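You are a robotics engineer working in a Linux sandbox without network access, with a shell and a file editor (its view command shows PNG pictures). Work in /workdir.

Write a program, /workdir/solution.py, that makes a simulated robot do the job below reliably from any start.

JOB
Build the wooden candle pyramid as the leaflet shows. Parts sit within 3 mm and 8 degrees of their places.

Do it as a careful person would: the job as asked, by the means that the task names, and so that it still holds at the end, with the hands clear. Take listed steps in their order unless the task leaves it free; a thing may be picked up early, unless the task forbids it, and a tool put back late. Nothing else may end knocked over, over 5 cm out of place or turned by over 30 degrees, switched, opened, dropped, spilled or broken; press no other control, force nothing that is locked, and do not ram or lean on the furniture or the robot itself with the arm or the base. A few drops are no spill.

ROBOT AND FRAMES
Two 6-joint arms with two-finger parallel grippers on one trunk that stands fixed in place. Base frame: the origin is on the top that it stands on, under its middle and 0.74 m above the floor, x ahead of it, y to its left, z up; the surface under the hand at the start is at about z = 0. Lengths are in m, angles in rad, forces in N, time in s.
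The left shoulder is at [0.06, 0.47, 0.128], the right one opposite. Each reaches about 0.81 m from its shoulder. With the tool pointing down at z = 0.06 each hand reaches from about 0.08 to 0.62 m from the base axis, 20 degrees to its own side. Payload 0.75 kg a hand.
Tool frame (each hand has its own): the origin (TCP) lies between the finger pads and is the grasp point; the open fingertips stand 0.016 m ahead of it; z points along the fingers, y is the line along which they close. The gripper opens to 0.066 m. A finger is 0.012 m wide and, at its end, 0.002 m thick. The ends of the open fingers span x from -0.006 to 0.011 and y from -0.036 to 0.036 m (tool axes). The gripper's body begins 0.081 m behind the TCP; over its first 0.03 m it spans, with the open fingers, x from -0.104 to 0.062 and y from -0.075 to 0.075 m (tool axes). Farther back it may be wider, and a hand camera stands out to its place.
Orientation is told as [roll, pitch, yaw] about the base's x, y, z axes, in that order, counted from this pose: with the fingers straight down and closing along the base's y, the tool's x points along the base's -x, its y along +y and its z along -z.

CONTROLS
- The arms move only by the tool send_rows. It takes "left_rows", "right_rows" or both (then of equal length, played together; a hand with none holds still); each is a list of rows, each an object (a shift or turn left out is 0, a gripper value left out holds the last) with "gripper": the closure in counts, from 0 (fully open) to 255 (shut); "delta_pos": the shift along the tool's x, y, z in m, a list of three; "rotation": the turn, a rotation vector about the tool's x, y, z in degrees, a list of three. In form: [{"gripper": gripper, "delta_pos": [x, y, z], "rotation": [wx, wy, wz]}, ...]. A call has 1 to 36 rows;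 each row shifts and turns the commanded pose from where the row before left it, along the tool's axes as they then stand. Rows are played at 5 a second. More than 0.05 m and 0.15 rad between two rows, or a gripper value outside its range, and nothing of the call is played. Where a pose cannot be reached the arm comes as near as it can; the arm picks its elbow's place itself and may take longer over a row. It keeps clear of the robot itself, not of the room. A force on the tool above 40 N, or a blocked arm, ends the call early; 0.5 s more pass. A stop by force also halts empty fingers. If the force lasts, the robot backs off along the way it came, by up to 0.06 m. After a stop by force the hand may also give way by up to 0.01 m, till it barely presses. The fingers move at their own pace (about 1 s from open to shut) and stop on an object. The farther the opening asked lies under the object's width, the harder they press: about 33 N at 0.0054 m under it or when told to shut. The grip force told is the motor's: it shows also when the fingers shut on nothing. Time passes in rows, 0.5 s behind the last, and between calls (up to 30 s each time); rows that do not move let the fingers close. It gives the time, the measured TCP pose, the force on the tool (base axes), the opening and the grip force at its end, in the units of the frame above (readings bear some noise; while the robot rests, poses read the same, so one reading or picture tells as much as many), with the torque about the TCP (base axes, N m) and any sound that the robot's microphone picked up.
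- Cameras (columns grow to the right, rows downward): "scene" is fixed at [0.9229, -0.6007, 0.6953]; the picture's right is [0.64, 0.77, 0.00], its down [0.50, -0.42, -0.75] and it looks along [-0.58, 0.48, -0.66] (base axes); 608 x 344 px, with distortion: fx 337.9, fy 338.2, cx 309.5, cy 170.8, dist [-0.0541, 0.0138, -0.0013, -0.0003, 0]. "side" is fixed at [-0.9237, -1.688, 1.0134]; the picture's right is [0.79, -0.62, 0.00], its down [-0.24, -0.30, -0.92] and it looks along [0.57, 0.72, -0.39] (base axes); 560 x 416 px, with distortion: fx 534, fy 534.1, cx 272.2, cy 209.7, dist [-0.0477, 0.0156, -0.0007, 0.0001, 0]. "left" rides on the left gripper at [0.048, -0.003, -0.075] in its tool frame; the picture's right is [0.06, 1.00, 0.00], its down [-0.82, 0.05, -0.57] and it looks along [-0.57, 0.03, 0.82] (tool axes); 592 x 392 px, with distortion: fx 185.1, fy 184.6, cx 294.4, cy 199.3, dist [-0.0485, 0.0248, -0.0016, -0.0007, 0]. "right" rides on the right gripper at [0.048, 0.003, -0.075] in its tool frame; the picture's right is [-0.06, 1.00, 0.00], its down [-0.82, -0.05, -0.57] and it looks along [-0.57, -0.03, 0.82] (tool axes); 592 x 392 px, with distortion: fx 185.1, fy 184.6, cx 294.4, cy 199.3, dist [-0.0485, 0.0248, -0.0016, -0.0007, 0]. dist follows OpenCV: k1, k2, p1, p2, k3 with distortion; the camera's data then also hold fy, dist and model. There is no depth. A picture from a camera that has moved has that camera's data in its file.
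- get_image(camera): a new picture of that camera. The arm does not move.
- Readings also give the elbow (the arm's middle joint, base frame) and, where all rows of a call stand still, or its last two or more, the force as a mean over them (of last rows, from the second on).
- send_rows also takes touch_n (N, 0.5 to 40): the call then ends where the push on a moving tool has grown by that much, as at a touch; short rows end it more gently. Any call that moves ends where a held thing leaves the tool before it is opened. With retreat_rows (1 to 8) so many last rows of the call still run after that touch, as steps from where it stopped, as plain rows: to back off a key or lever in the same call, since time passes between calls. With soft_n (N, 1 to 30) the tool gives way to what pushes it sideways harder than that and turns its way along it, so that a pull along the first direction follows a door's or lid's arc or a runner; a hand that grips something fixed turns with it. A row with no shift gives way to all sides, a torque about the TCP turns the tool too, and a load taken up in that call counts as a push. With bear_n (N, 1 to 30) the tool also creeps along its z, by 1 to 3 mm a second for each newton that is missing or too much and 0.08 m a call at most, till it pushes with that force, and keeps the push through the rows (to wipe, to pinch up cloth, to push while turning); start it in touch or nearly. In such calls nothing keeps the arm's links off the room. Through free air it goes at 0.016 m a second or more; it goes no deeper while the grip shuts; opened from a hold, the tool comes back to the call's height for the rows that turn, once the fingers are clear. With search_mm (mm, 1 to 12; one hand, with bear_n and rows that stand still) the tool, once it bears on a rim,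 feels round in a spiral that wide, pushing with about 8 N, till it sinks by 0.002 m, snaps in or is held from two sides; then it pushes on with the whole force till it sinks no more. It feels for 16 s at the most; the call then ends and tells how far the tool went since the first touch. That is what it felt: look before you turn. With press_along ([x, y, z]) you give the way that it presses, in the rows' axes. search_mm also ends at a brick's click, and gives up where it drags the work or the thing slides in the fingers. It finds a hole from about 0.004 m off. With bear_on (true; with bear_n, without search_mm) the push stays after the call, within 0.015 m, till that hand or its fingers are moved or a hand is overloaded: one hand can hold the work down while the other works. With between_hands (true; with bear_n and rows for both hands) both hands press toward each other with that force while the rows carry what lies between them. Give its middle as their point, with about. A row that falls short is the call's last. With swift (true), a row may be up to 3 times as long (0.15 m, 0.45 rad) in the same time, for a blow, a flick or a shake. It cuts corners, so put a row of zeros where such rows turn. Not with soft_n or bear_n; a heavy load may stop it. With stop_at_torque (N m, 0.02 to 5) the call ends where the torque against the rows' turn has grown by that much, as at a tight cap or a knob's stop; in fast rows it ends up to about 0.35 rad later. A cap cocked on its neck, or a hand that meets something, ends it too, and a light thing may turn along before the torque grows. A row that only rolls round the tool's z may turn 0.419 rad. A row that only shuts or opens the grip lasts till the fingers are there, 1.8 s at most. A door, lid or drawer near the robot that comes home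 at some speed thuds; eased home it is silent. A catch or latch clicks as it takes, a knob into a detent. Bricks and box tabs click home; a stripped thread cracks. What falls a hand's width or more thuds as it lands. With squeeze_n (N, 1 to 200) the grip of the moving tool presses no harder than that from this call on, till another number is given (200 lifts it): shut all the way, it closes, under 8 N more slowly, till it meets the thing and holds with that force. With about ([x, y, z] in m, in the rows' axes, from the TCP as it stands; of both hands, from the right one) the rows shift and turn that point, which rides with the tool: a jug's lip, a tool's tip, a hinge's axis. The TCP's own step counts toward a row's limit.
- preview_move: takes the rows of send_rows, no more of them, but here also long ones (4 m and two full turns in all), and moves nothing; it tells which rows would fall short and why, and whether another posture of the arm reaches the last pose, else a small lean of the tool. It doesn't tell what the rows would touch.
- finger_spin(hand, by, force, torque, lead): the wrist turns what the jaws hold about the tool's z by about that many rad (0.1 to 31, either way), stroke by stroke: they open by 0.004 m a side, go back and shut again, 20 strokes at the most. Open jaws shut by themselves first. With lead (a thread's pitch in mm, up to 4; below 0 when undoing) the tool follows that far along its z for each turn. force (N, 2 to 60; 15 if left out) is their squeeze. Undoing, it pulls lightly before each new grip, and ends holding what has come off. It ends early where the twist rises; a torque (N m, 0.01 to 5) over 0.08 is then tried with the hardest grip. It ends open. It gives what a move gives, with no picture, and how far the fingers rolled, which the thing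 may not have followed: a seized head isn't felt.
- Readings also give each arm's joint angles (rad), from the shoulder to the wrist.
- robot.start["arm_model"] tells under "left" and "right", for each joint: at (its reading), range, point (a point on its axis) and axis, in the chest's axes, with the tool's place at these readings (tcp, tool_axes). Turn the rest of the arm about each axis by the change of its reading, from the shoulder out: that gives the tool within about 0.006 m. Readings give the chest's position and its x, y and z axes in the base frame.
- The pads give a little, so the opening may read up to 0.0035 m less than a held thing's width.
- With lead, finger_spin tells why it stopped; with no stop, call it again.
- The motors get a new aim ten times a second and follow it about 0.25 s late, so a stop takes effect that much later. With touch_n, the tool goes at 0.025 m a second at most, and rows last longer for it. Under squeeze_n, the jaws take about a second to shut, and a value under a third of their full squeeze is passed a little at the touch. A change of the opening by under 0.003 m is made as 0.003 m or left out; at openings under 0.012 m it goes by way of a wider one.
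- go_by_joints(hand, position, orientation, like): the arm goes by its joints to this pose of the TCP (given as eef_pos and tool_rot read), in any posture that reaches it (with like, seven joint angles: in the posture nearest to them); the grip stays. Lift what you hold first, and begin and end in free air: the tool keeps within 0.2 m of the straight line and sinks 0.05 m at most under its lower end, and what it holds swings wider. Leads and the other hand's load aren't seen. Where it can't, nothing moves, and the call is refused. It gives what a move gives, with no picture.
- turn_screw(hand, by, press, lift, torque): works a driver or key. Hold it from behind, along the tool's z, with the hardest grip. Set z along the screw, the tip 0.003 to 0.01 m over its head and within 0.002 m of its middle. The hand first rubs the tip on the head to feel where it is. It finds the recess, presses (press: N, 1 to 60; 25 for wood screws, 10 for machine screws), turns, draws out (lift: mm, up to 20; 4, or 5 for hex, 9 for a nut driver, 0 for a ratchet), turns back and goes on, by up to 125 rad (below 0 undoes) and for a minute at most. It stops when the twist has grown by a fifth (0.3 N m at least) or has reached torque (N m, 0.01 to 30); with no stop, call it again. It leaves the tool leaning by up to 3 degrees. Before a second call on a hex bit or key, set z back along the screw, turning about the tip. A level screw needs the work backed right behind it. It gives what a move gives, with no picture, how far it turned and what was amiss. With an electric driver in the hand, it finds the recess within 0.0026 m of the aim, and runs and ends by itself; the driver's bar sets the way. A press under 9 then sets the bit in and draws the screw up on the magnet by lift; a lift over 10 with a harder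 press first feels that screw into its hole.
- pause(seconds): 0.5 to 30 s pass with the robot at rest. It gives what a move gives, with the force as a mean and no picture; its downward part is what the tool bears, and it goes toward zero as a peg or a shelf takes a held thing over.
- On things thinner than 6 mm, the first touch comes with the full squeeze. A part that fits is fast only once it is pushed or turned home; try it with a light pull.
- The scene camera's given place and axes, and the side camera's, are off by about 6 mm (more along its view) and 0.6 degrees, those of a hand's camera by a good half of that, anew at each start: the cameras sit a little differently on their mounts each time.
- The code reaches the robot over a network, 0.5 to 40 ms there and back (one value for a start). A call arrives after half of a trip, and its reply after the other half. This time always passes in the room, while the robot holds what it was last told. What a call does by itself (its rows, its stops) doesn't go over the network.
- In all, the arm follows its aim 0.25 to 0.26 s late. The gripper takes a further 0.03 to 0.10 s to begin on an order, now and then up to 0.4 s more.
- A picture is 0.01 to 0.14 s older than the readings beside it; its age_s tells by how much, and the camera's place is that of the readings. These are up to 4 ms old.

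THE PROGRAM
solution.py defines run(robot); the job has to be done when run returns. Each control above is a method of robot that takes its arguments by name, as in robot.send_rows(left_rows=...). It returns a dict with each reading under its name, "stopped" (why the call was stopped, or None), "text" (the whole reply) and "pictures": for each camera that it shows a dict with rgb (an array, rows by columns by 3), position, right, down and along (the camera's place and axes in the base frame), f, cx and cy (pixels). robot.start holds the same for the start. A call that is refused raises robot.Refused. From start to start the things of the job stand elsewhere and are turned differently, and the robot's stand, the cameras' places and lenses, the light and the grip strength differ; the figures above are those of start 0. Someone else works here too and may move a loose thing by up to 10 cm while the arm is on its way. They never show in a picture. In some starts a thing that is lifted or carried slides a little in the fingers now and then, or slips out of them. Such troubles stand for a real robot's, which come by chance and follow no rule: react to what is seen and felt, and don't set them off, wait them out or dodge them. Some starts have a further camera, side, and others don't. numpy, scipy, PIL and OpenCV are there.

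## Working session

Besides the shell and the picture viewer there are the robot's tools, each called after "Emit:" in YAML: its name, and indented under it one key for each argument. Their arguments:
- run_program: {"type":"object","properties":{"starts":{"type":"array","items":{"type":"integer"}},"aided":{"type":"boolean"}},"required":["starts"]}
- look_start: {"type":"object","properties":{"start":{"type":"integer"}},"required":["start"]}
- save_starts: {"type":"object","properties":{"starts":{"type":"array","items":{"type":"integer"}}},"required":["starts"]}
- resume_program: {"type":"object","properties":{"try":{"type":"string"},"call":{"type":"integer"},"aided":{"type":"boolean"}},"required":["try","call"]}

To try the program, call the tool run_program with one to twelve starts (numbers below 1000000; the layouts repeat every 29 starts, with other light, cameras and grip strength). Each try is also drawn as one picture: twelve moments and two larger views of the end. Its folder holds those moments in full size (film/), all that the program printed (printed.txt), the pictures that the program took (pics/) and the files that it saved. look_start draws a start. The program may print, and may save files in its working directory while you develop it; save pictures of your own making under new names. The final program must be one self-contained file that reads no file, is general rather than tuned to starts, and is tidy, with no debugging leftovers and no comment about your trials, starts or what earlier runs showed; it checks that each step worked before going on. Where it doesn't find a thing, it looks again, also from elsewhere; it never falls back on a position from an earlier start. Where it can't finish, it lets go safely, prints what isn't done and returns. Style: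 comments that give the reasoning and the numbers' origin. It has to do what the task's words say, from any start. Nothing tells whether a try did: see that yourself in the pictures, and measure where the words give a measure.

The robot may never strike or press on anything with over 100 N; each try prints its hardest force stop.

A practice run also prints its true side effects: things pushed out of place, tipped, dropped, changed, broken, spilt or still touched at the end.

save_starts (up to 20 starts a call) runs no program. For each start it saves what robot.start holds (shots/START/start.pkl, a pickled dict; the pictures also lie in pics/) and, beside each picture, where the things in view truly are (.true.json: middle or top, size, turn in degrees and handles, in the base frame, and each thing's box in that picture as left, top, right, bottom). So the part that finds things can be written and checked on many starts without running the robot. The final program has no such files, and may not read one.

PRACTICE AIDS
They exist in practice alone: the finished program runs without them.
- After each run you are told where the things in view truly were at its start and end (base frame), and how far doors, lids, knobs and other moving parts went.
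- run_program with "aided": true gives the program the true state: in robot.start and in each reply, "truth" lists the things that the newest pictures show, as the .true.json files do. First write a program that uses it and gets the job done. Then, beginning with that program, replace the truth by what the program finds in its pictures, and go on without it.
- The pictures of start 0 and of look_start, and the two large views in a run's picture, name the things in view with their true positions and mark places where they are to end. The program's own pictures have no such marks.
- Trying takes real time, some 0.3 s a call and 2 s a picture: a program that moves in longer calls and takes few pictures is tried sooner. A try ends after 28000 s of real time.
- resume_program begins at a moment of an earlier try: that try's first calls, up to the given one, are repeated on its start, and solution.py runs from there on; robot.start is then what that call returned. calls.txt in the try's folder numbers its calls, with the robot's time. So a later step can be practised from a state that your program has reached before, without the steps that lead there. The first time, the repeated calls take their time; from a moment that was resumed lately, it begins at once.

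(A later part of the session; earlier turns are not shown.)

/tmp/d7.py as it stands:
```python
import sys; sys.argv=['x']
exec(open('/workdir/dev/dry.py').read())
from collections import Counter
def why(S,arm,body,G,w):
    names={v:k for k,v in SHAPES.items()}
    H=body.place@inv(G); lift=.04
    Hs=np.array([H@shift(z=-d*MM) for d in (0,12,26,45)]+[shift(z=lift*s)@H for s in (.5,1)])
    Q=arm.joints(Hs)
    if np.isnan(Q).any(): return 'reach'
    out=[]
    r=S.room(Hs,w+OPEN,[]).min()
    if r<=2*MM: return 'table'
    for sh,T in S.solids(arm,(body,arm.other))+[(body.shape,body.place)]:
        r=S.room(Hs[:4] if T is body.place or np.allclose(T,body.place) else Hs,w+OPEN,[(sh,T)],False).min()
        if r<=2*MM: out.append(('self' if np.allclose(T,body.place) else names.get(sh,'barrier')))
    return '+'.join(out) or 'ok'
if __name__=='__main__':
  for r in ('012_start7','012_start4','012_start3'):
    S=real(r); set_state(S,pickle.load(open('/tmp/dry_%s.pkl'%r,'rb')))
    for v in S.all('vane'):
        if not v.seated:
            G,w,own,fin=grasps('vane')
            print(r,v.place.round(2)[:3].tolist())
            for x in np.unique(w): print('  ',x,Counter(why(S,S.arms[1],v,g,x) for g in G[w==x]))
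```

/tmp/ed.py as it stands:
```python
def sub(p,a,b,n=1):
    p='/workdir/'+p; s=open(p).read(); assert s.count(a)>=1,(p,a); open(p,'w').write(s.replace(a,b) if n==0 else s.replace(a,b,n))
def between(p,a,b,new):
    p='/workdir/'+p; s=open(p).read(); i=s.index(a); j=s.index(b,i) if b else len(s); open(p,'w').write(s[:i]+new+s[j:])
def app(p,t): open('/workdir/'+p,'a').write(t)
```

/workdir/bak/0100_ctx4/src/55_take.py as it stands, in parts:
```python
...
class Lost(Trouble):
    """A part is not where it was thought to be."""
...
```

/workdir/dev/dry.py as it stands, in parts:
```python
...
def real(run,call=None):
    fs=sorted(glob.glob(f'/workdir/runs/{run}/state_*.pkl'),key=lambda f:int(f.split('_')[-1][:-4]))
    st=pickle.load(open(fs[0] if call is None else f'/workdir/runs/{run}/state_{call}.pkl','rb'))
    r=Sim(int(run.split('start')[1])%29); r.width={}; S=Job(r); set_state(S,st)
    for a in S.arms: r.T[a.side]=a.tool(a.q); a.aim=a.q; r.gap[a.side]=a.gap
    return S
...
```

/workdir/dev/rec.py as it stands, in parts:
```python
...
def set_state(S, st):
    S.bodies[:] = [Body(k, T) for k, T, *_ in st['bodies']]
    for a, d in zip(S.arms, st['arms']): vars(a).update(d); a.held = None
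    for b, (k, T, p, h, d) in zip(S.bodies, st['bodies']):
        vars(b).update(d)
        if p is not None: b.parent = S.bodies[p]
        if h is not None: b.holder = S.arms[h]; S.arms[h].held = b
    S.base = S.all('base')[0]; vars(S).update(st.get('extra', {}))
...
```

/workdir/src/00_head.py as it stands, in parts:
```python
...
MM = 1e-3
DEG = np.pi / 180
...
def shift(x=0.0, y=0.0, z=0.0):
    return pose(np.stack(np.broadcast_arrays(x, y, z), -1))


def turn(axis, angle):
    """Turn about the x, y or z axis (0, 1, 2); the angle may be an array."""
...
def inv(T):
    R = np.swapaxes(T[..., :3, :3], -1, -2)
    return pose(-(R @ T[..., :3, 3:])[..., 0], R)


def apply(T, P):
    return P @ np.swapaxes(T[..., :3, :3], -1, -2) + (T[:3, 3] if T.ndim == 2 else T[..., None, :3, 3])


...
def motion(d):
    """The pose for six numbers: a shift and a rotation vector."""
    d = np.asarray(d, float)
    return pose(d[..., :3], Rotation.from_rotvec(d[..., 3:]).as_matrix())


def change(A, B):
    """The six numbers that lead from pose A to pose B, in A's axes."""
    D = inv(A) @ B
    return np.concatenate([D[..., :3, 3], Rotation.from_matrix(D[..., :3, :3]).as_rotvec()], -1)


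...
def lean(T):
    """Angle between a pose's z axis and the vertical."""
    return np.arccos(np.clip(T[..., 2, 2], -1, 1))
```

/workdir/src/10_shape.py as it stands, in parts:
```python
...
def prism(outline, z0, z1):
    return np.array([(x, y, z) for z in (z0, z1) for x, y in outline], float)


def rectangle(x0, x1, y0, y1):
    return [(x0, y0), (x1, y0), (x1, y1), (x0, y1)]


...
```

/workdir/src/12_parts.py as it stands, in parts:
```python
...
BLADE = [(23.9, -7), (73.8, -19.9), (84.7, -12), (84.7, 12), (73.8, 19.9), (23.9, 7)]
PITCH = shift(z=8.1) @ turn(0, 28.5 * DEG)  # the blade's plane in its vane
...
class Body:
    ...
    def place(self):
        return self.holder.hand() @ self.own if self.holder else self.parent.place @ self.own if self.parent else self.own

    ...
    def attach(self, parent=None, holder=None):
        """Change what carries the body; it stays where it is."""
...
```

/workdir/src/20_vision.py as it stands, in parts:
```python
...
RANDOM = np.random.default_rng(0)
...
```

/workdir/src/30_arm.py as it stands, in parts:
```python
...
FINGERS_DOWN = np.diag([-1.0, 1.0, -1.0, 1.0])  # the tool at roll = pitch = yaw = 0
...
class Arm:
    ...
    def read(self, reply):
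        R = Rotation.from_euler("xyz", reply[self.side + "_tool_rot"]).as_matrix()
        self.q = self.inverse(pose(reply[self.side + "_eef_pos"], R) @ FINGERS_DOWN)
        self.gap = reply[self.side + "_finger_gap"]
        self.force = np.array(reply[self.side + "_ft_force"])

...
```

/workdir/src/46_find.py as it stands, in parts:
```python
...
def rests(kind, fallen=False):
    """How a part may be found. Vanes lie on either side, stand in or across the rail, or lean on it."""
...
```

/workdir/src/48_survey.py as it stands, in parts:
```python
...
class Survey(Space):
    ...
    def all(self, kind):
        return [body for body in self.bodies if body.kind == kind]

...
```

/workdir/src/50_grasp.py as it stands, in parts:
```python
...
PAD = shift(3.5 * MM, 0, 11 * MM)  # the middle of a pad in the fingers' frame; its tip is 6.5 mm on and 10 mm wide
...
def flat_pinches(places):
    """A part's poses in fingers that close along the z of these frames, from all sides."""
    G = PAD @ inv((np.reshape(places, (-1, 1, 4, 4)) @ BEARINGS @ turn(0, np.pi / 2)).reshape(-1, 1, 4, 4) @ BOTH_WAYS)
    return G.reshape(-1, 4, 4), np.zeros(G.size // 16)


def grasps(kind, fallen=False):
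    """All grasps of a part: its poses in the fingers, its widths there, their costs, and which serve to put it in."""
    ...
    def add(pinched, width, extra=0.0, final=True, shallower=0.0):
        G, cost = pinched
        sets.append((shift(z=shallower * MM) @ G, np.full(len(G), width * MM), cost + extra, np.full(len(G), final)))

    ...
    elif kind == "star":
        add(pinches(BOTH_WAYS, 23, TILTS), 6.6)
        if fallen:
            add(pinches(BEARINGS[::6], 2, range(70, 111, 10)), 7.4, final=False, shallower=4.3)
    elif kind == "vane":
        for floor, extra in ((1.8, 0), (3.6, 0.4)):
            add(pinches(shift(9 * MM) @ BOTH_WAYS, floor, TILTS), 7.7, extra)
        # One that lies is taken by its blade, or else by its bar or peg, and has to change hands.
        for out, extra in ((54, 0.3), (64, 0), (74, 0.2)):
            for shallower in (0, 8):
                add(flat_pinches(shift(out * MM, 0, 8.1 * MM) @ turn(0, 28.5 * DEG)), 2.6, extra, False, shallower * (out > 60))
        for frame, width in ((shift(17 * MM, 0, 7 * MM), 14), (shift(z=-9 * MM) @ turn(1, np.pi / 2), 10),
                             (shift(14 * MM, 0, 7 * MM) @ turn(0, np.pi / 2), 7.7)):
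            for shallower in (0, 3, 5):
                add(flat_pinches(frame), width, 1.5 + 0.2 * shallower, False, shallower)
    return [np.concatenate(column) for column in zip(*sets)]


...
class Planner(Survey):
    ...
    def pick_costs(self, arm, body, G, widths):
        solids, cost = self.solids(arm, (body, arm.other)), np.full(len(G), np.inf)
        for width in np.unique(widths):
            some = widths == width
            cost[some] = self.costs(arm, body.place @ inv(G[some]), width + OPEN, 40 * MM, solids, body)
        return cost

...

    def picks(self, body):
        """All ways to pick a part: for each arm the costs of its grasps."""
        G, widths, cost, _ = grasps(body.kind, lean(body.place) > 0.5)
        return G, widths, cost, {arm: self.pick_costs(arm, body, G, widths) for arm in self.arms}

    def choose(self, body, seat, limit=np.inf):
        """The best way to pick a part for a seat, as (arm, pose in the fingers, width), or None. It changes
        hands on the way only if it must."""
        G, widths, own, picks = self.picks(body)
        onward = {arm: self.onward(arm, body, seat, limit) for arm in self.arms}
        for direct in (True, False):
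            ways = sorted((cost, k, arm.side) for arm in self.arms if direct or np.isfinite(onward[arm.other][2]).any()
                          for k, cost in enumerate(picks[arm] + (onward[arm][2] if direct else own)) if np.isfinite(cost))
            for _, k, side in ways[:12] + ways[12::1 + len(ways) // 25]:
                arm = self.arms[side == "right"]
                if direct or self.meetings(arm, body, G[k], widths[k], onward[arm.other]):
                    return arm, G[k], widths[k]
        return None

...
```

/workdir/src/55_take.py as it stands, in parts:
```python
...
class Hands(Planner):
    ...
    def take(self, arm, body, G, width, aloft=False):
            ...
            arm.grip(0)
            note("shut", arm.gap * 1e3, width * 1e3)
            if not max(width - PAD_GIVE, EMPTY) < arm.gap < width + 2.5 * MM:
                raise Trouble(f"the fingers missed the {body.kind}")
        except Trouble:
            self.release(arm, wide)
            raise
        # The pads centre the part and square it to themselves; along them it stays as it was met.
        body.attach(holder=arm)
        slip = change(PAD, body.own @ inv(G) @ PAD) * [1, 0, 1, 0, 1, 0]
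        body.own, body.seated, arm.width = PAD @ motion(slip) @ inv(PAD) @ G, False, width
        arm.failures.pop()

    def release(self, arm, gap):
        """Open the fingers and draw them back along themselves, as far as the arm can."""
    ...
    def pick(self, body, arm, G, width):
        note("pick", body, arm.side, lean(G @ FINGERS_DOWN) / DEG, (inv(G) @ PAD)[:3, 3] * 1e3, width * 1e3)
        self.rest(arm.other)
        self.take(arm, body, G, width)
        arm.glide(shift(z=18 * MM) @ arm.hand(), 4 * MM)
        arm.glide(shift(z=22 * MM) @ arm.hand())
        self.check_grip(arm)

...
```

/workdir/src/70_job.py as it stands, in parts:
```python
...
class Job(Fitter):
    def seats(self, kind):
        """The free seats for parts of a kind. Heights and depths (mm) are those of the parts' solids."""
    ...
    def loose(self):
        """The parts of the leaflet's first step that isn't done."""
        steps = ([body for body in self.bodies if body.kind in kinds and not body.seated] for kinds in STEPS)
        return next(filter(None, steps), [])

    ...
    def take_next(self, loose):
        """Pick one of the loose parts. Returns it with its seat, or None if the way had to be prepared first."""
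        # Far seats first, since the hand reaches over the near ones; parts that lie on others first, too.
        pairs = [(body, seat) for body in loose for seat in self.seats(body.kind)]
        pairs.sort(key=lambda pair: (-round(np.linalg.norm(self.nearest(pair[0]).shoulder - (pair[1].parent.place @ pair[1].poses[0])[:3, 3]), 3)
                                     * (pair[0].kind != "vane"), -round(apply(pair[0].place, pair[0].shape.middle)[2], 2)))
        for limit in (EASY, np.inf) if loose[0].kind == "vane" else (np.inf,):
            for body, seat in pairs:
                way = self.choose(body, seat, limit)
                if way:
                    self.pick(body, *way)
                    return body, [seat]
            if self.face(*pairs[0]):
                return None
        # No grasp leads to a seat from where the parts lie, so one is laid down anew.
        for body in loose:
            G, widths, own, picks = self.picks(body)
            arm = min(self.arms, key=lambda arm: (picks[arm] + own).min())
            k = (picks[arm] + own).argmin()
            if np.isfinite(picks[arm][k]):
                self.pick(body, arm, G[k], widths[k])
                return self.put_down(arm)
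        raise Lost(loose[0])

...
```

```bash
cd /workdir && sed -i "s/for r in ('012_start7','012_start4','012_start3')/for r in ('012_start4','012_start3')/" /tmp/d7.py && python3 /tmp/d7.py | cut -c1-250; cat > /tmp/d8.py <<'EOF'
import sys; sys.argv=['x']
exec(open('/workdir/dev/dry.py').read())
for rest in rests('vane')[:2]:
    for nm,P in (('peg',prism(rectangle(-5,5,-2.4,2.4),-16,0)),('bar',prism(rectangle(-5, 33.7, -3.85, 3.85), 0, 14)),('blade',apply(PITCH, prism(BLADE, -1.3, 1.3)))):
        z=apply(rest,P*MM)[:,2]*1e3; print(nm,z.round(1))
EOF
python3 /tmp/d8.py
```

```text
012_start4 [[0.39, 0.15, 0.91, 0.19], [-0.91, -0.11, 0.41, -0.43], [0.16, -0.98, 0.09, 0.01]]
   0.0026000000000000003 Counter({'reach': 158, 'table': 93, 'barrier': 37})
   0.0077 Counter({'table': 166, 'reach': 18})
   0.01 Counter({'reach': 114, 'table': 27, 'barrier': 2, 'barrier+self': 1})
   0.014 Counter({'reach': 80, 'table': 36, 'barrier': 27, 'barrier+self': 1})
012_start3 [[-0.18, 0.06, 0.98, 0.46], [-0.97, -0.17, -0.17, -0.26], [0.15, -0.98, 0.09, 0.01]]
   0.0026000000000000003 Counter({'reach': 210, 'table': 46, 'rail': 32})
   0.0077 Counter({'reach': 114, 'table': 70})
   0.01 Counter({'reach': 90, 'table': 54})
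   0.014 Counter({'reach': 72, 'table': 44, 'rail': 25, 'rail+self': 2, 'rail+vane+self': 1})
peg [4.7 6.3 1.6 0.  6.2 7.8 3.  1.4]
bar [ 7.6 13.8  6.2  0.   8.9 15.1  7.5  1.3]
blade [14.2 32.8 28.1  8.4  0.1  2.7 15.6 34.2 29.5  9.8  1.6  4.1]
peg [1.4 3.2 8.  6.1 1.4 3.2 8.  6.1]
bar [ 0.   7.  14.6  7.6  0.   7.  14.6  7.6]
blade [ 3.6  1.4 10.2 31.  35.8 15.7  2.3  0.2  9.  29.8 34.6 14.4]
```

```bash
cd /workdir && cat > /tmp/e5.py <<'EOF'
exec(open('/tmp/ed.py').read())
sub('src/50_grasp.py','''        for out, extra in ((54, 0.3), (64, 0), (74, 0.2)):
            for shallower in (0, 8):
                add(flat_pinches(shift(out * MM, 0, 8.1 * MM) @ turn(0, 28.5 * DEG)), 2.6, extra, False, shallower * (out > 60))
''','''        for out, shallower, extra in ((52, 0, 0.3), (52, 8, 0.9), (64, 0, 0), (64, 8, 0.3), (74, 4, 0.3), (74, 14, 1.0)):
            add(flat_pinches(shift(out * MM, 0, 8.1 * MM) @ turn(0, 28.5 * DEG)), 2.6, extra, False, shallower)
''')
between('src/50_grasp.py','    def picks(self, body):','    def choose(','''    def any_grasp(self, body):
        """A way to get hold of a part where no square grasp will do, as (arm, pose in the fingers, width), or None.
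        The fingers come at it askew, and it turns as they shut."""
        G, widths, cost, _ = grasps(body.kind, lean(body.place) > 0.5)
        for degrees in (0.1, 5, 10, 16):
            some = RANDOM.integers(len(G), size=5000)
            skew = RANDOM.uniform(-1.7, 1.7, (len(some), 6)) * [1.5 * MM, 0.7 * MM, 0.4 * MM, degrees * DEG, 5 * DEG, degrees * DEG / 2]
            skewed = PAD @ motion(skew) @ inv(PAD) @ G[some]
            total = np.array([self.pick_costs(arm, body, skewed, widths[some]) for arm in self.arms]) + cost[some] + 3 * np.abs(skew[:, 3])
            if np.isfinite(total).sum() > 5 or np.isfinite(total).any() and degrees > 10:
                side, k = np.unravel_index(total.argmin(), total.shape)
                return self.arms[side], skewed[k], widths[some[k]]
        return None

''')
sub('src/50_grasp.py','''        G, widths, own, picks = self.picks(body)
        onward =''','''        G, widths, own, _ = grasps(body.kind, lean(body.place) > 0.5)
        picks = {arm: self.pick_costs(arm, body, G, widths) for arm in self.arms}
        onward =''')
between('src/70_job.py','        # No grasp leads to a seat','        raise Lost(loose[0])','''        for body in loose:  # no grasp is known to lead to a seat, so the part may have to be laid down anew
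            way = self.any_grasp(body)
            if way:
                self.pick(body, *way)
                return body, self.seats(body.kind)
''')
sub('src/55_take.py','''        body.attach(holder=arm)
        slip = change(PAD, body.own @ inv(G) @ PAD) * [1, 0, 1, 0, 1, 0]
''','''        body.attach(holder=arm)
        square, widths, _, _ = grasps(body.kind, True)
        slips = change(PAD, body.own @ inv(square[widths == width]) @ PAD)
        k = np.linalg.norm(slips * [10, 10, 10, 1, 1, 1], axis=1).argmin()
        slip, G = slips[k] * [1, 0, 1, 0, 1, 0], square[widths == width][k]
''')
EOF
python3 /tmp/e5.py; cat > /tmp/d9.py <<'EOF'
import sys; sys.argv=['x']
exec(open('/workdir/dev/dry.py').read())
for r in ('012_start4','012_start3'):
    S=real(r); set_state(S,pickle.load(open('/tmp/dry_%s.pkl'%r,'rb')))
    for v in S.all('vane'):
        if not v.seated:
          for _ in range(3):
            t=time.time(); w=S.any_grasp(v)
            if w:
                H=v.place@inv(w[1]); print(r,w[0].side,w[2],(inv(w[1])@PAD)[:3,3]*1e3,'tilt',lean(H@FINGERS_DOWN)/DEG,'y',inv(w[1])[:3,1],'tipz',(H@shift(.0035,0,.0175))[2,3]*1e3,S.pick_costs(w[0],v,w[1][None],np.array([w[2]])),time.time()-t)
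            else: print(r,None,time.time()-t)
EOF
python3 /tmp/d9.py
```

```text
012_start4 right 0.0026000000000000003 [76.93 -2.21  5.94] tilt 46.81022505137575 y [ 0.02 -0.41  0.91] tipz 16.75332137682626 [1.63] 0.4355916976928711
012_start4 right 0.0026000000000000003 [75.28 -4.58  6.71] tilt 49.42122508743621 y [-0.   -0.48  0.88] tipz 19.110146953925582 [1.94] 0.22461652755737305
012_start4 right 0.0026000000000000003 [70.28 -3.66  5.75] tilt 44.7139017615496 y [-0.06 -0.42  0.9 ] tipz 16.934411243462517 [1.58] 0.430649995803833
012_start3 right 0.014 [15.63 -2.84  8.22] tilt 15.094474415683825 y [0.14 0.28 0.95] tipz 5.061428740763166 [2.39] 0.5354328155517578
012_start3 right 0.014 [15.62 -5.19  8.2 ] tilt 18.82638863439121 y [0.14 0.31 0.94] tipz 7.494816581721086 [1.78] 0.7564127445220947
012_start3 right 0.014 [16.24 -3.58  8.16] tilt 22.364503444132147 y [ 0.09 -0.26 -0.96] tipz 6.142440654000173 [2.19] 0.7533512115478516
```

```bash
cd /workdir && (timeout 500 python3 dev/dry.py 012_start7 012_start4 > /tmp/dA.txt 2>&1 &) ; timeout 500 python3 dev/dry.py 012_start3 > /tmp/dB.txt 2>&1; sleep 40; cat /tmp/dA.txt /tmp/dB.txt | cut -c1-700
```

```text
012_start7 ok 52s rows 4468  tur:l0.6 tre:l1.3 sno:l1.1 bel:l1.0 pil:l0.8 pil:l0.8 pil:l0.6 can:l1.6 can:l0.8 can:l0.7 yok:r0.8 hub:rD0.7 van:r1.0 van:r1.2 van:r1.2 van:r>1.2 van:r>1.3 van:r>1.6 sta:l0.7
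012_start4 ok 50s rows 4733  tur:l0.6 sno:l1.3 tre:l1.3 bel:l1.1 pil:l0.7 pil:l0.7 pil:l0.6 can:l1.1 can:l0.9 can:l0.8 yok:r0.8 hub:rD0.7 van:r1.3 van:r>1.2 van:r>1.1 van:r>1.4 van:r>1.3 TURN-66r van:r>1.2 sta:l0.7
012_start3 ok 111s rows 5782  tur:l0.7 sno:l1.3 tre:r1.2 bel:l1.0 pil:l1.0 pil:l1.0 pil:l0.6 can:l0.9 can:l0.8 can:lv can:r0.8 yok:r0.8 hub:rD0.7 van:r>1.2 van:r>1.5 van:r>1.3 van:r>1.4 TURN-75l van:r>1.3 TURN75l TURN75l van:r TURN75l TURN61lv van:r>2.0 sta:l0.7
```

```bash
cd /workdir && ./save ctx6a && ./cfg x 0 99
```

```text
(no output)
```

Emit:
run_program:
  starts: [33,36]

```text
start 33: the program ran to its end; ended at 1524 s after 774 calls; force stops 0; side effects: none; picture: runs/028_start33/film.png
truly, at the start (base frame, m): pyramid base middle [0.19, 0.027, 0.016], turned -101.0 degrees; wooden pillar middle [0.407, 0.387, 0.069], turned -78.0 degrees; red candle middle [0.349, 0.375, 0.043], turned -78.0 degrees; wooden pillar middle [0.42, 0.329, 0.069], turned -78.0 degrees; red candle middle [0.362, 0.316, 0.043], turned -78.0 degrees; wooden pillar middle [0.433, 0.27, 0.069], turned -78.0 degrees; red candle middle [0.374, 0.257, 0.043], turned -78.0 degrees; pyramid turntable middle [0.17, 0.251, 0.075], turned 61.0 degrees; little fir tree middle [0.191, 0.382, 0.026], turned -87.0 degrees; little snowman middle [0.193, 0.438, 0.026], turned -78.0 degrees; little bell middle [0.402, 0.013, 0.024], turned -41.0 degrees; three-armed yoke middle [0.188, -0.203, 0.007], turned 91.0 degrees; vane hub middle [0.52, -0.46, 0.024], turned 116.0 degrees; wooden vane middle [0.413, -0.077, 0.011], turned 2.0 degrees; wooden vane middle [0.279, -0.362, 0.011], turned -20.0 degrees; wooden vane middle [0.346, -0.253, 0.02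], turned -2.0 degrees
truly, at the end (base frame, m): pyramid base middle [0.19, 0.027, 0.016], turned -101.0 degrees; wooden pillar middle [0.407, 0.387, 0.069], turned -78.0 degrees; red candle middle [0.349, 0.375, 0.043], turned -78.0 degrees; wooden pillar middle [0.42, 0.329, 0.069], turned -78.0 degrees; red candle middle [0.362, 0.316, 0.043], turned -78.0 degrees; wooden pillar middle [0.433, 0.27, 0.069], turned -78.0 degrees; red candle middle [0.374, 0.257, 0.043], turned -78.0 degrees; pyramid turntable middle [0.19, 0.027, 0.093], turned 68.0 degrees; little fir tree middle [0.167, 0.008, 0.06], turned -169.0 degrees; little snowman middle [0.218, 0.016, 0.06], turned -84.0 degrees; little bell middle [0.186, 0.056, 0.058], turned -47.0 degrees; three-armed yoke middle [0.188, -0.203, 0.007], turned 91.0 degrees; vane hub middle [0.52, -0.46, 0.024], turned 116.0 degrees; wooden vane middle [0.413, -0.077, 0.011], turned 2.0 degrees; wooden vane middle [0.279, -0.362, 0.011], turned -20.0 degrees; wooden vane middle [0.355, -0.254, 0.02], turned -1.0 degrees
Traceback (most recent call last):
  File "solution.py", line 2241, in run
    S.build(); note('BUILT'); S.finish()
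    ~~~~~~~^^
  File "solution.py", line 2118, in build
    raise Trouble("ten goes brought no progress")
<run_path>.Trouble: ten goes brought no progress

real 1620 pics 259 moves 1206 cpu 157 calls 774

start 36: the program ran to its end; ended at 3383 s after 1954 calls; force stops 0; side effects: none; picture: runs/028_start36/film.png
truly, at the start (base frame, m): pyramid base middle [0.257, 0.035, 0.016], turned -88.0 degrees; wooden pillar middle [0.345, 0.39, 0.069], turned -83.0 degrees; red candle middle [0.286, 0.383, 0.043], turned -83.0 degrees; wooden pillar middle [0.352, 0.33, 0.069], turned -83.0 degrees; red candle middle [0.293, 0.323, 0.043], turned -83.0 degrees; wooden pillar middle [0.359, 0.27, 0.069], turned -83.0 degrees; red candle middle [0.3, 0.263, 0.043], turned -83.0 degrees; pyramid turntable middle [0.176, 0.347, 0.075], turned 112.0 degrees; little fir tree middle [0.457, 0.421, 0.026], turned 72.0 degrees; little snowman middle [0.393, 0.168, 0.026], turned 17.0 degrees; little bell middle [0.2, 0.439, 0.024], turned -169.0 degrees; three-armed yoke middle [0.163, -0.185, 0.007], turned -61.0 degrees; vane hub middle [0.198, -0.37, 0.024], turned 36.0 degrees; wooden vane middle [0.35, -0.125, 0.026], turned 0.0 degrees; wooden vane middle [-0.031, -0.33, 0.011], turned -69.0 degrees; wooden vane middle [0.53, -0.245, 0.011], turned 43.0 degrees
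truly, at the end (base frame, m): pyramid base middle [0.258, 0.034, 0.016], turned -89.0 degrees; wooden pillar middle [0.326, 0.036, 0.079], turned -87.0 degrees; red candle middle [0.298, 0.107, 0.053], turned -179.0 degrees; wooden pillar middle [0.225, -0.025, 0.079], turned -44.0 degrees; red candle middle [0.175, 0.032, 0.053], turned -41.0 degrees; wooden pillar middle [0.222, 0.092, 0.079], turned -99.0 degrees; red candle middle [0.301, -0.037, 0.053], turned -148.0 degrees; pyramid turntable middle [0.258, 0.035, 0.093], turned -156.0 degrees; little fir tree middle [0.24, 0.01, 0.06], turned -175.0 degrees; little snowman middle [0.288, 0.031, 0.06], turned -126.0 degrees; little bell middle [0.245, 0.062, 0.058], turned -83.0 degrees; three-armed yoke middle [0.25, 0.047, 0.131], turned 31.0 degrees; vane hub middle [0.258, 0.034, 0.176], turned -34.0 degrees; wooden vane middle [0.253, -0.027, 0.189], turned -94.0 degrees; wooden vane middle [0.308, 0.0, 0.189], turned -34.0 degrees; wooden vane middle [0.313, 0.061, 0.189], turned 25.0 degrees
real 4847 pics 457 moves 4219 cpu 154 calls 1954
```

```bash
cd /workdir; ./show 028_start36 'CHECK|TROUBLE|STOP|SHORT|SOUND|pick|meet|turn |SEATED|BUILT|CRASH|found|confirm' 130 | tail -75; echo; ./show 028_start33 'CHECK|TROUBLE|STOP|SHORT|SOUND|pick|meet|turn |SEATED|BUILT|CRASH|found|confirm' 130 | tail -42
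```

```text
 80 CHECKPOINT 0
 80 pick turntable left 20 [-0.0 0.0 135.8] 8.1
117 SEATED turntable [0.3 -0.4 -0.3 0.9 1.6 1.0]
117 CHECKPOINT 1
117 pick tree left 40 [0.0 0.0 17.2] 23.6
155 SEATED tree [-0.6 0.3 0.2 6.0 1.9 -8.1]
155 CHECKPOINT 2
155 pick snowman left 40 [0.0 0.0 20.2] 23.2
192 SEATED snowman [-0.1 0.7 -0.1 8.6 13.2 -7.8]
192 CHECKPOINT 3
192 pick bell left 30 [0.0 -0.0 28.1] 18.9
234 SEATED bell [0.3 0.3 -0.6 2.0 -9.7 21.8]
234 CHECKPOINT 4
234 pick pillar left 10 [-0.0 0.0 99.3] 15.8
399 TROUBLE the pillar won't go in
524 TROUBLE the pillar won't go in
656 TROUBLE the pillar won't go in
664 pick pillar left 20 [-0.0 0.0 99.8] 15.8
706 SEATED pillar [-0.2 -0.3 -0.6 -2.6 -0.5 -2.7]
706 CHECKPOINT 5
706 pick pillar left 10 [-0.0 0.0 99.3] 15.8
752 SEATED pillar [0.0 -0.6 1.5 -2.2 5.2 0.3]
752 CHECKPOINT 6
752 pick pillar left 20 [0.0 0.0 99.8] 15.8
910 TROUBLE the pillar won't go in
1046 TROUBLE the pillar won't go in
1172 TROUBLE the pillar won't go in
1180 pick pillar left 0 [0.0 0.0 98.5] 15.8
1325 TROUBLE the pillar won't go in
1334 pick pillar left 0 [0.0 0.0 98.5] 15.8
1373 SEATED pillar [0.3 -0.8 0.5 4.6 -5.5 2.3]
1373 CHECKPOINT 7
1373 pick candle left 10 [0.0 0.0 55.3] 13.4
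1413 SEATED candle [0.1 0.3 0.3 6.7 3.3 3.4]
1413 CHECKPOINT 8
1413 pick candle left 20 [-0.0 0.0 55.8] 13.4
1456 SEATED candle [-0.2 -0.2 -0.4 13.4 7.5 -2.6]
1456 CHECKPOINT 9
1456 pick candle left 20 [-0.0 0.0 55.8] 13.4
1495 SEATED candle [-0.6 0.7 -0.3 9.9 13.6 -4.9]
1495 CHECKPOINT 10
1495 pick yoke right 20 [-15.0 26.0 9.6] 21.8
1552 SEATED yoke [-0.3 0.2 0.2 4.4 -3.5 -3.3]
1552 CHECKPOINT 11
1552 pick hub right 40 [0.0 -0.0 26.7] 62
1594 SEATED hub [0.2 0.3 0.3 -1.4 2.0 0.9]
1594 CHECKPOINT 12
1594 pick vane right 20 [9.0 -0.0 11.4] 7.7
1635 SEATED vane [0.5 0.0 0.1 3.9 32.0 0.3]
1635 CHECKPOINT 13
1635 pick vane right 20 [9.0 0.0 11.4] 7.7
1676 SEATED vane [0.6 -0.7 0.3 -37.8 43.1 -3.2]
1676 CHECKPOINT 14
1676 pick vane right 20 [9.0 -0.0 11.4] 7.7
1716 SEATED vane [0.5 -0.6 0.1 -6.7 37.0 3.4]
1716 CHECKPOINT 15
1716 pick vane right 114 [60.0 -6.1 4.8] 2.6
1736 meet [0.448 0.012 0.240] 20
1779 SEATED vane [1.4 -0.3 1.0 -24.9 50.3 15.2]
1779 CHECKPOINT 16
1779 pick vane right 117 [61.9 -6.8 4.4] 2.6
1797 meet [0.145 0.167 0.147] 20
1841 SEATED vane [0.7 -0.3 0.1 12.8 28.5 -16.4]
1841 CHECKPOINT 17
1841 pick vane right 117 [61.9 -6.8 4.4] 2.6
1858 meet [0.432 -0.040 0.247] 20
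1900 SEATED vane [0.9 -0.6 0.3 -10.7 39.5 -4.0]
1900 CHECKPOINT 18
1900 pick star left 30 [-0.0 0.0 31.1] 6.6
1938 SEATED star [-0.4 -0.9 -0.4 -8.9 5.3 10.3]
1938 CHECKPOINT 19
1953 BUILT

305 found pillar 2 [0.386 -0.261 -0.015] [1.0 0.1 0.1]
305 pick pillar left 10 [-0.0 -0.0 99.3] 15.8
307 TROUBLE the pillar is not where it was
322 confirm rack 0.633 653
322 confirm pillar 0.281 161
322 confirm pillar 0.174 113
322 confirm pillar 0.307 26.4
322 confirm pillar 0.117 49.3
420 TROUBLE the pillar is not to be found
434 confirm pillar 0.266 199
434 confirm pillar 0.224 33.4
434 confirm pillar 0.322 19.6
434 confirm pillar 0.152 58.4
532 TROUBLE the pillar is not to be found
546 confirm pillar 0.298 219
546 confirm pillar 0.152 120
546 confirm pillar 0.21 46.2
546 confirm pillar 0.173 59.1
644 found pillar 3 [0.345 -0.259 0.022] [1.0 0.0 0.0]
644 pick pillar right 110 [2.3 2.3 67.3] 15.8
657 TROUBLE the fingers missed the pillar
657 pick pillar right 70 [3.2 0.9 100.1] 15.8
670 TROUBLE the fingers missed the pillar
670 pick pillar left 10 [-0.0 0.0 99.3] 15.8
675 TROUBLE the pillar is not where it was
691 confirm rack 0.63 620
691 confirm pillar 0.324 155
691 confirm pillar 0.207 76.9
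691 confirm pillar 0.0859 32.1
691 confirm pillar 0.202 36.1
734 found pillar 2 [0.401 -0.234 0.024] [1.0 0.1 -0.0]
734 pick pillar right 70 [2.8 -1.6 100.1] 15.8
736 TROUBLE the rail is not where it was
751 confirm rail 0.317 825
751 found rail 0 [0.373 -0.248 0.001] [-0.0 -0.0 1.0]
751 pick pillar right 90 [3.0 -1.7 71.0] 15.8
753 TROUBLE the pillar is not where it was
768 confirm pillar 0.342 238
768 pick pillar right 110 [2.8 -1.6 67.3] 15.8
774 TROUBLE the pillar is not where it was
774 CRASH Traceback (most recent call last):
    ld(); note('BUILT'); S.finish()
```

View /workdir/runs/028_start36/film.png

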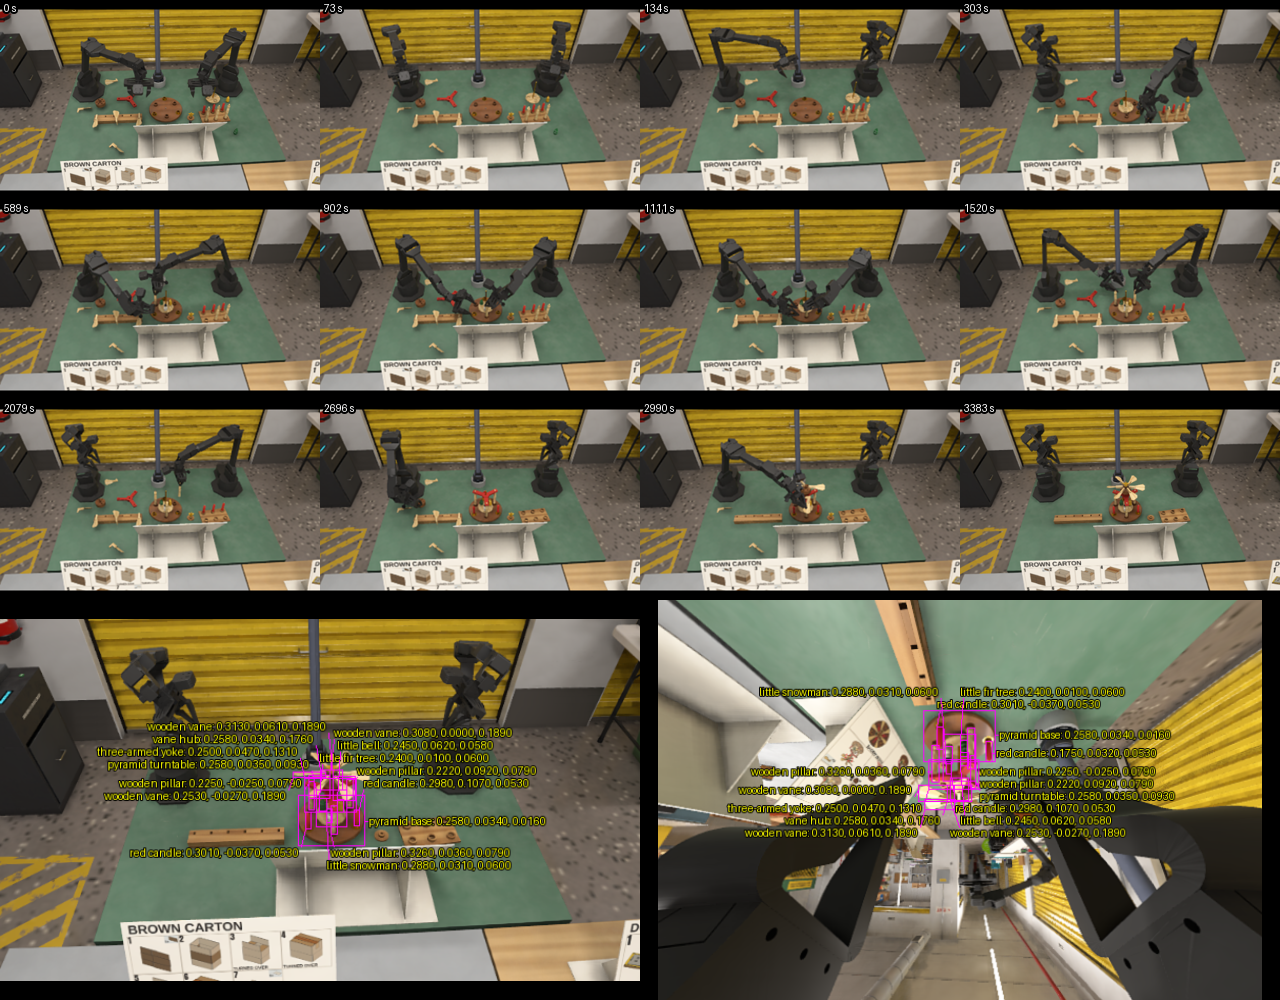

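```bash
cd /workdir && for d in runs/011_* runs/012_* runs/028_*; do echo $d $(stat -c '%w' $d/solution.py | cut -c12-19) $(stat -c '%y' $d/log.pkl | cut -c12-19) $(tail -1 $d/printed.txt | cut -c1-60); done; ./show 028_start36 . 175 | awk '$1>=234 && $1<=300' | head -70
```

```text
runs/011_start1 00:15:58 00:17:42 True True 168 101 real 104 cpu 2 calls 74
runs/011_start12 00:15:54 00:17:42 True True 67 159 real 107 cpu 2 calls 74
runs/011_start2 00:15:28 00:17:18 True True 166 87 real 109 cpu 2 calls 75
runs/011_start3 00:15:58 00:17:41 True True 125 113 real 102 cpu 2 calls 75
runs/011_start4 00:15:27 00:17:16 True True 162 141 real 108 cpu 2 calls 74
runs/011_start5 00:15:29 00:17:19 True True 75 152 real 109 cpu 1 calls 74
runs/011_start6 00:15:59 00:17:46 True True 164 143 real 106 cpu 2 calls 74
runs/011_start7 00:15:29 00:17:23 True True 167 135 real 113 cpu 2 calls 74
runs/012_start3 00:43:50 00:46:00 real 129 pics 24 moves 73 cpu 24 calls 81
runs/012_start4 00:43:49 00:45:56 real 127 pics 23 moves 71 cpu 26 calls 81
runs/012_start7 00:43:49 00:45:57 real 127 pics 23 moves 72 cpu 24 calls 81
runs/028_start33 03:58:15 04:25:17 real 1620 pics 259 moves 1206 cpu 157 calls 774
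runs/028_start36 03:58:11 05:19:00 real 4847 pics 457 moves 4219 cpu 154 calls 1954
234 sight tur 0.82/493 bas 0.67/625 bel 0.68/92 grip [-0.1 0.1 0.2 1.0 -7.8 0.0] parent [-0.1 0.0 -0.2 0.8 -0.3 -1.1] 
234 SEATED bell [0.3 0.3 -0.6 2.0 -9.7 21.8]
234 CHECKPOINT 4
234 pick pillar left 10 [-0.0 0.0 99.3] 15.8
238 track pillar 1 0.513 69.6 [-0.0 -1.1 0.2 3.2 4.5 -0.1]
238 audit rac 0.70/252 pil 0.52/67 pil 0.51/39 pil 0.73/25 can 0.58/26 can 0.77/18
242 track pillar 2 0.417 147 [-0.3 0.3 -0.7 0.8 -2.9 -1.4]
246 at grasp [-0.2 -0.4 -0.5 0.6 -2.6 -0.7]
247 shut 14.9 15.8
250 grip pillar 0.483 98.4 [0.5 0.0 -2.7 4.6 -2.2 -0.8]
251 audit bas 0.59/58
253 insert pillar left 0.799 [-1.2 0.5 1.1 -0.0 1.4 0.3]
255 grip pillar 0.464 102 [0.9 0.0 -1.3 -3.8 18.2 0.7]
259 sight bas 0.68/471 pil 0.53/179 grip [0.4 -0.1 -1.0 4.2 0.9 -0.0] parent [0.4 -0.3 0.0 4.6 -0.1 -1.8] 
263 sight bas 0.69/463 pil 0.48/169 grip [0.5 -0.1 -0.3 0.3 -2.9 -0.0] parent [0.3 -0.0 0.1 0.8 -0.6 0.5] 
264 down 10.3 [-0.7 0.5 9.8 1.9 -0.2 -1.9] [-1.0 2.0 -0.1]
265 down 4.81 [-0.8 0.5 4.8 2.1 2.6 -1.8] [0.4 -1.4 0.7]
266 down -0.2 [1.0 -0.5 1.2 -2.2 -5.8 -0.6] [2.3 -5.5 5.7]
267 down -1.5 [0.8 -0.5 1.3 -2.9 -5.2 -0.8] [0.0 0.6 3.8]
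268 wiggled [0.5 -0.2 1.2 -1.4 -3.8 -2.8] [2.5 -5.0 1.8]
269 down -1.5 [2.1 -1.4 1.2 -5.1 -10.1 -1.2] [0.4 -1.8 5.9]
270 wiggled [1.0 -0.5 1.1 -0.9 -5.6 3.5] [3.0 -4.7 0.3]
272 sight bas 0.68/474 pil 0.52/155 grip [-0.9 1.1 0.7 9.6 7.6 -0.0] parent [-0.2 0.1 0.2 0.3 -0.5 0.2] 
273 down -1.5 [1.1 -0.1 1.8 -0.9 -9.9 -3.5] [2.3 -6.8 2.0]
274 wiggled [1.5 -0.4 1.7 -3.7 -9.9 -1.7] [2.6 -8.0 3.3]
275 down -1.5 [-0.2 0.6 1.8 -0.8 -4.3 -3.3] [-1.1 2.2 0.2]
276 wiggled [1.0 -0.4 1.8 -3.7 -6.9 0.8] [1.9 -7.0 2.5]
278 sight bas 0.66/468 pil 0.50/157 grip [-0.8 1.0 0.2 9.3 7.7 -0.0] parent [-0.0 0.0 -0.0 -0.7 -0.4 0.3] 
285 sight bas 0.68/457 pil 0.48/172 grip [1.0 -0.8 -0.6 -6.6 -9.0 0.1] parent [-0.1 -0.1 0.0 -0.1 1.4 -0.7] 
286 down 10.3 [0.1 -0.2 13.6 -2.8 -5.2 0.8] [1.1 -2.4 1.4]
287 wiggled [0.2 0.6 11.6 2.1 -4.4 1.4] [1.2 -5.3 0.1]
288 down 6.57 [0.1 0.6 7.8 0.8 -1.7 1.2] [-0.2 2.8 -0.4]
289 down 2.78 [-0.1 0.8 3.8 3.7 1.1 1.4] [1.4 -1.6 1.5]
290 down -1.15 [1.6 -0.1 1.1 -1.9 -6.0 2.2] [-0.4 1.4 1.9]
291 wiggled [0.9 0.5 1.0 0.3 -5.4 -1.6] [2.9 -5.4 1.1]
292 down -1.5 [1.2 0.3 1.0 -1.2 -6.9 -1.5] [0.4 0.4 3.2]
293 wiggled [0.6 0.5 0.9 -1.2 -6.8 0.5] [2.3 -6.8 1.1]
294 down -1.5 [0.3 0.3 1.0 -2.5 -5.4 0.2] [-1.9 2.5 1.2]
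295 wiggled [0.8 0.2 1.2 -2.6 -6.8 0.4] [0.9 -3.8 -0.9]
297 sight bas 0.67/474 pil 0.52/159 grip [-0.9 0.6 0.5 5.0 8.7 -0.1] parent [-0.0 0.0 -0.3 -0.0 -1.2 0.4] 
298 down -1.5 [0.8 -0.3 1.8 -3.8 -4.3 2.1] [2.3 -6.7 4.7]
299 wiggled [0.9 0.4 1.8 -2.4 -5.8 0.5] [3.4 -6.8 4.0]
300 down -1.5 [1.0 0.4 1.9 -1.0 -7.2 -0.1] [0.6 -1.1 4.1]
```

```bash
cd /workdir && ./show 028_start33 'find' 175 | head -0; ./show 028_start33 . 175 | grep -v find | awk '$1>=225 && $1<=310' | tail -22; ls runs/028_start33/fits | sort -t_ -k2 -n | awk -F_ '$1>=225 && $1<=262' | tr '\n' ' '
```

```text
225 down 2.31 [0.1 0.3 2.1 0.3 0.5 1.5] [-0.7 1.9 -1.5]
226 down -1.5 [-0.0 -0.6 -0.4 -6.7 -1.4 0.2] [-0.5 0.1 3.4]
228 sight tur 0.70/512 bas 0.57/535 bel 0.54/83 grip [0.1 -0.3 -0.2 0.8 1.1 -0.0] parent [-0.0 0.0 0.1 0.5 2.8 3.8] 
233 sight tur 0.72/531 bas 0.62/601 bel 0.64/76 grip [0.0 -0.0 -0.1 3.9 3.2 -0.0] parent [-0.1 -0.1 -0.1 -0.8 -2.5 -2.9] 
233 SEATED bell [0.3 -0.8 -0.5 2.2 2.5 -3.4]
233 CHECKPOINT 4
233 pick pillar left 10 [-0.0 0.0 99.3] 15.8
238 track pillar 1 0.0956 74 [0.2 -0.4 0.1 -5.4 -0.9 3.9]
238 TROUBLE the pillar is not where it was
253 confirm rack 0.648 665
253 confirm pillar 0.328 138
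253 confirm pillar 0.201 139
253 confirm pillar 0.262 37.9
253 confirm pillar 0.154 117
305 found pillar 2 [0.386 -0.261 -0.015] [1.0 0.1 0.1]
305 pick pillar left 10 [-0.0 -0.0 99.3] 15.8
307 track pillar 1 0.102 80.1 [-0.3 0.6 0.3 -0.1 -2.4 3.7]
307 TROUBLE the pillar is not where it was
228_54.jpg 233_55.jpg 233_56.jpg 238_57.jpg 253_58.jpg 253_59.jpg 253_60.jpg 253_61.jpg 253_62.jpg 253_63.jpg 253_64.jpg 253_65.jpg 253_66.jpg 253_67.jpg 
```

```bash
cd /workdir && python3 -c "
import cv2,numpy as np
a=[cv2.imread('runs/028_start33/fits/'+f) for f in ('238_57.jpg','253_58.jpg','253_59.jpg','253_60.jpg')]
print([x.shape for x in a])
ims=[x[:,k:k+440] for x in a for k in range(0,x.shape[1],440)][:9]
while len(ims)<9: ims.append(ims[0]*0)
cv2.imwrite('v/a.png',np.vstack([np.hstack(ims[i:i+3]) for i in (0,3,6)]))"; ./show 028_start33 find | head -24
```

```text
[(440, 440, 3), (440, 1320, 3), (440, 1320, 3), (440, 1320, 3)]
 80 find leaflet 1.88 [0.487 0.084 0.002]
 80 find rack 1.48 [0.393 0.325 0.000]
 80 find rail 1.81 [0.364 -0.248 0.000]
 80 find holder 1.45 [0.283 0.224 0.000]
 80 find turntable 1.82 [0.172 0.252 0.000]
 80 find yoke 1.73 [0.208 -0.201 0.000]
 80 find hub 1.37 [0.523 -0.458 0.001]
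 80 find tree 1.33 [0.193 0.383 -0.000]
 80 find bell 1.63 [0.406 0.016 -0.001]
 80 find vane 1.89 [0.191 -0.432 0.007]
 80 find vane 1.86 [0.246 -0.347 0.006]
 80 find vane 1.76 [0.442 -0.200 0.005]
 80 find vane 1.51 [0.466 -0.372 0.007]
 80 find vane 1.81 [0.377 -0.077 0.005]
 80 find vane 0.814 [-0.019 -0.057 -0.001]
 80 find vane 0.643 [-0.019 0.059 0.012]
 80 find vane 0.73 [0.034 0.038 0.010]
 80 find vane 0.306 [-0.146 0.379 0.014]
 80 find vane 0.653 [0.212 -0.453 0.007]
 80 find vane 1.62 [0.311 -0.251 0.018]
 80 find snowman 1.48 [0.194 0.439 0.000]
253 find pillar 0.171 [0.362 0.366 -0.001]
253 find pillar 0.545 [0.369 0.271 0.000]
253 find pillar 0.62 [0.419 0.394 0.000]
```

View /workdir/v/a.png

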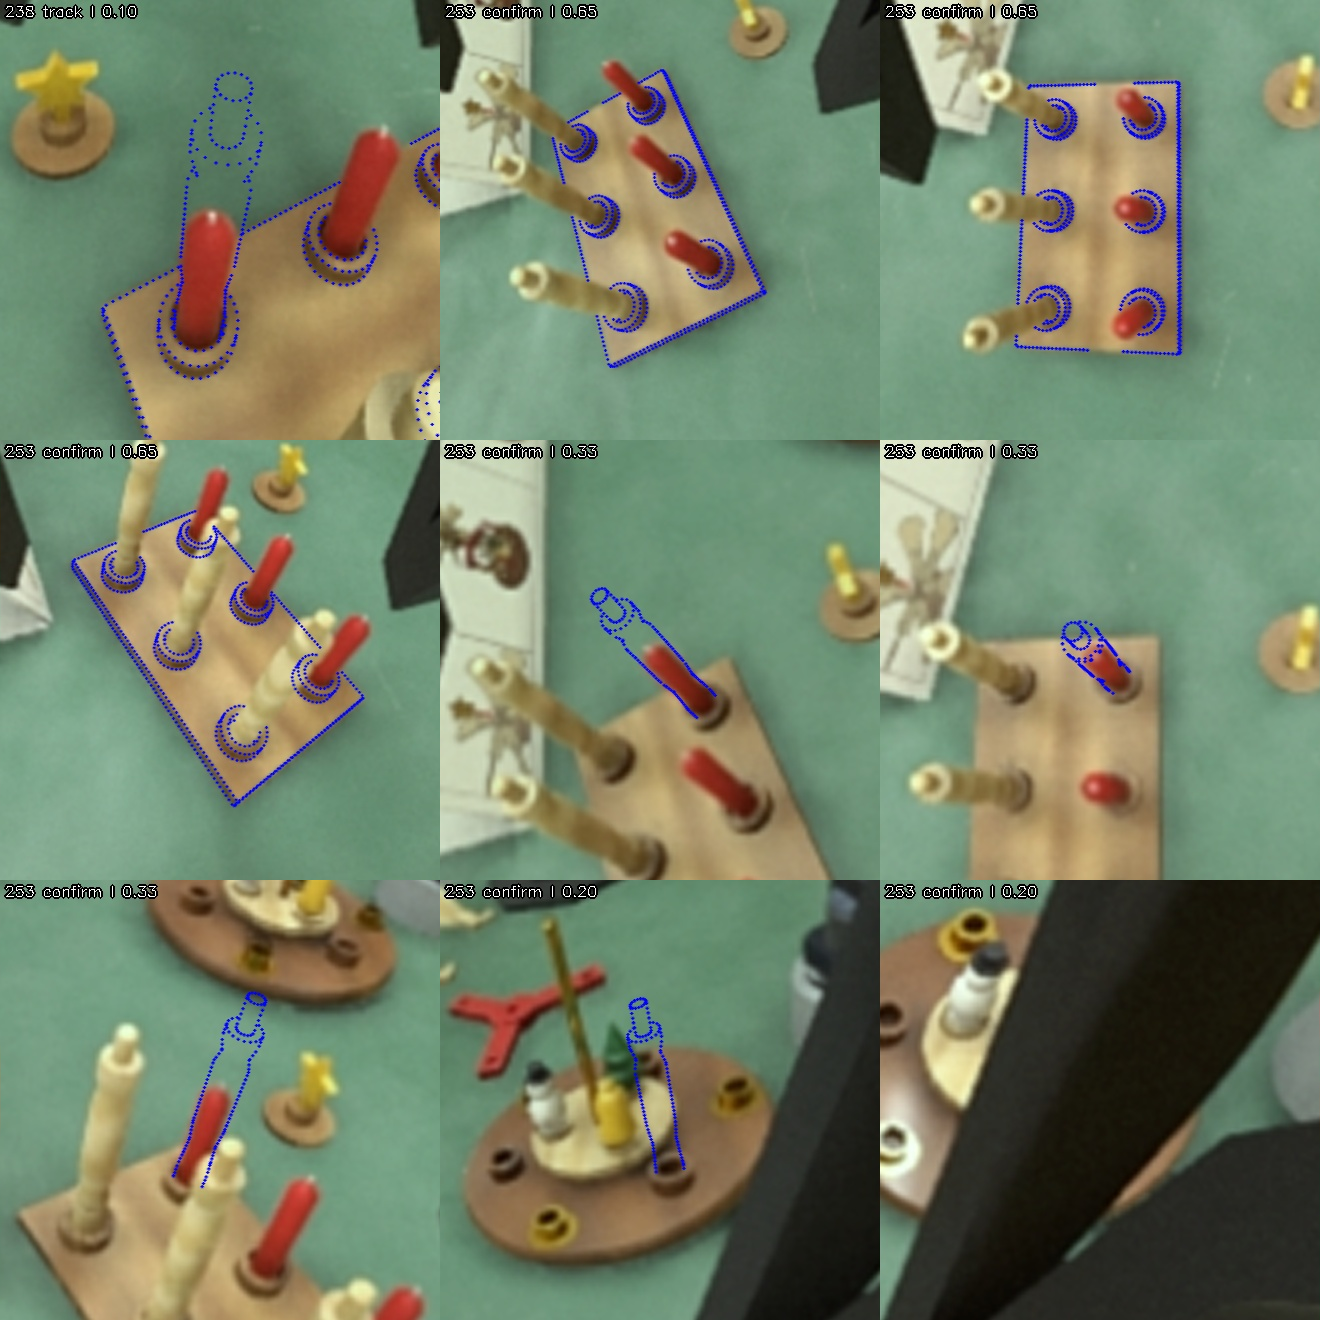

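```bash
cd /workdir && ls runs/028_start36/pics | sort -n | tail -8; ./show 028_start36 'audit' 250 | tail -3; python3 -c "
import cv2,numpy as np,glob
fs=sorted(glob.glob('runs/028_start36/pics/*.png'),key=lambda f:int(f.split('/')[-1].split('_')[0]))[-6:]
ims=[cv2.resize(cv2.imread(f)[0:290,150:440][::-1,::-1],None,fx=1.6,fy=1.6,interpolation=cv2.INTER_CUBIC) for f in fs]
cv2.imwrite('v/a.png',np.vstack([np.hstack(ims[i:i+3]) for i in (0,3)]))"
```

```text
2023_left.json
2023_left.png
2026_right.json
2026_right.png
2028_right.json
2028_right.png
2030_right.json
2030_right.png
1916 audit bas 0.54/53
1946 audit pil 0.57/82 pil 0.55/60 pil 0.52/47 can 0.82/53 can 0.64/60 can 0.63/46 sta 0.61/74 tur 0.75/257 yok 0.57/256 hub 0.57/73 tre 0.67/33 bel 0.68/35 van 0.71/53 van 0.67/16 van 0.75/70 van 0.79/49 sno 0.63/31
1953 audit pil 0.69/26 pil 0.62/99 pil 0.70/82 can 0.70/67 can 0.77/59 can 0.84/29 sta 0.59/83 tur 0.77/183 yok 0.56/298 hub 0.59/92 tre 0.64/32 bel 0.50/16 van 0.66/89 van 0.71/103 van 0.63/59 van 0.77/166 van 0.70/51 van 0.78/118 sno 0.62/38
```

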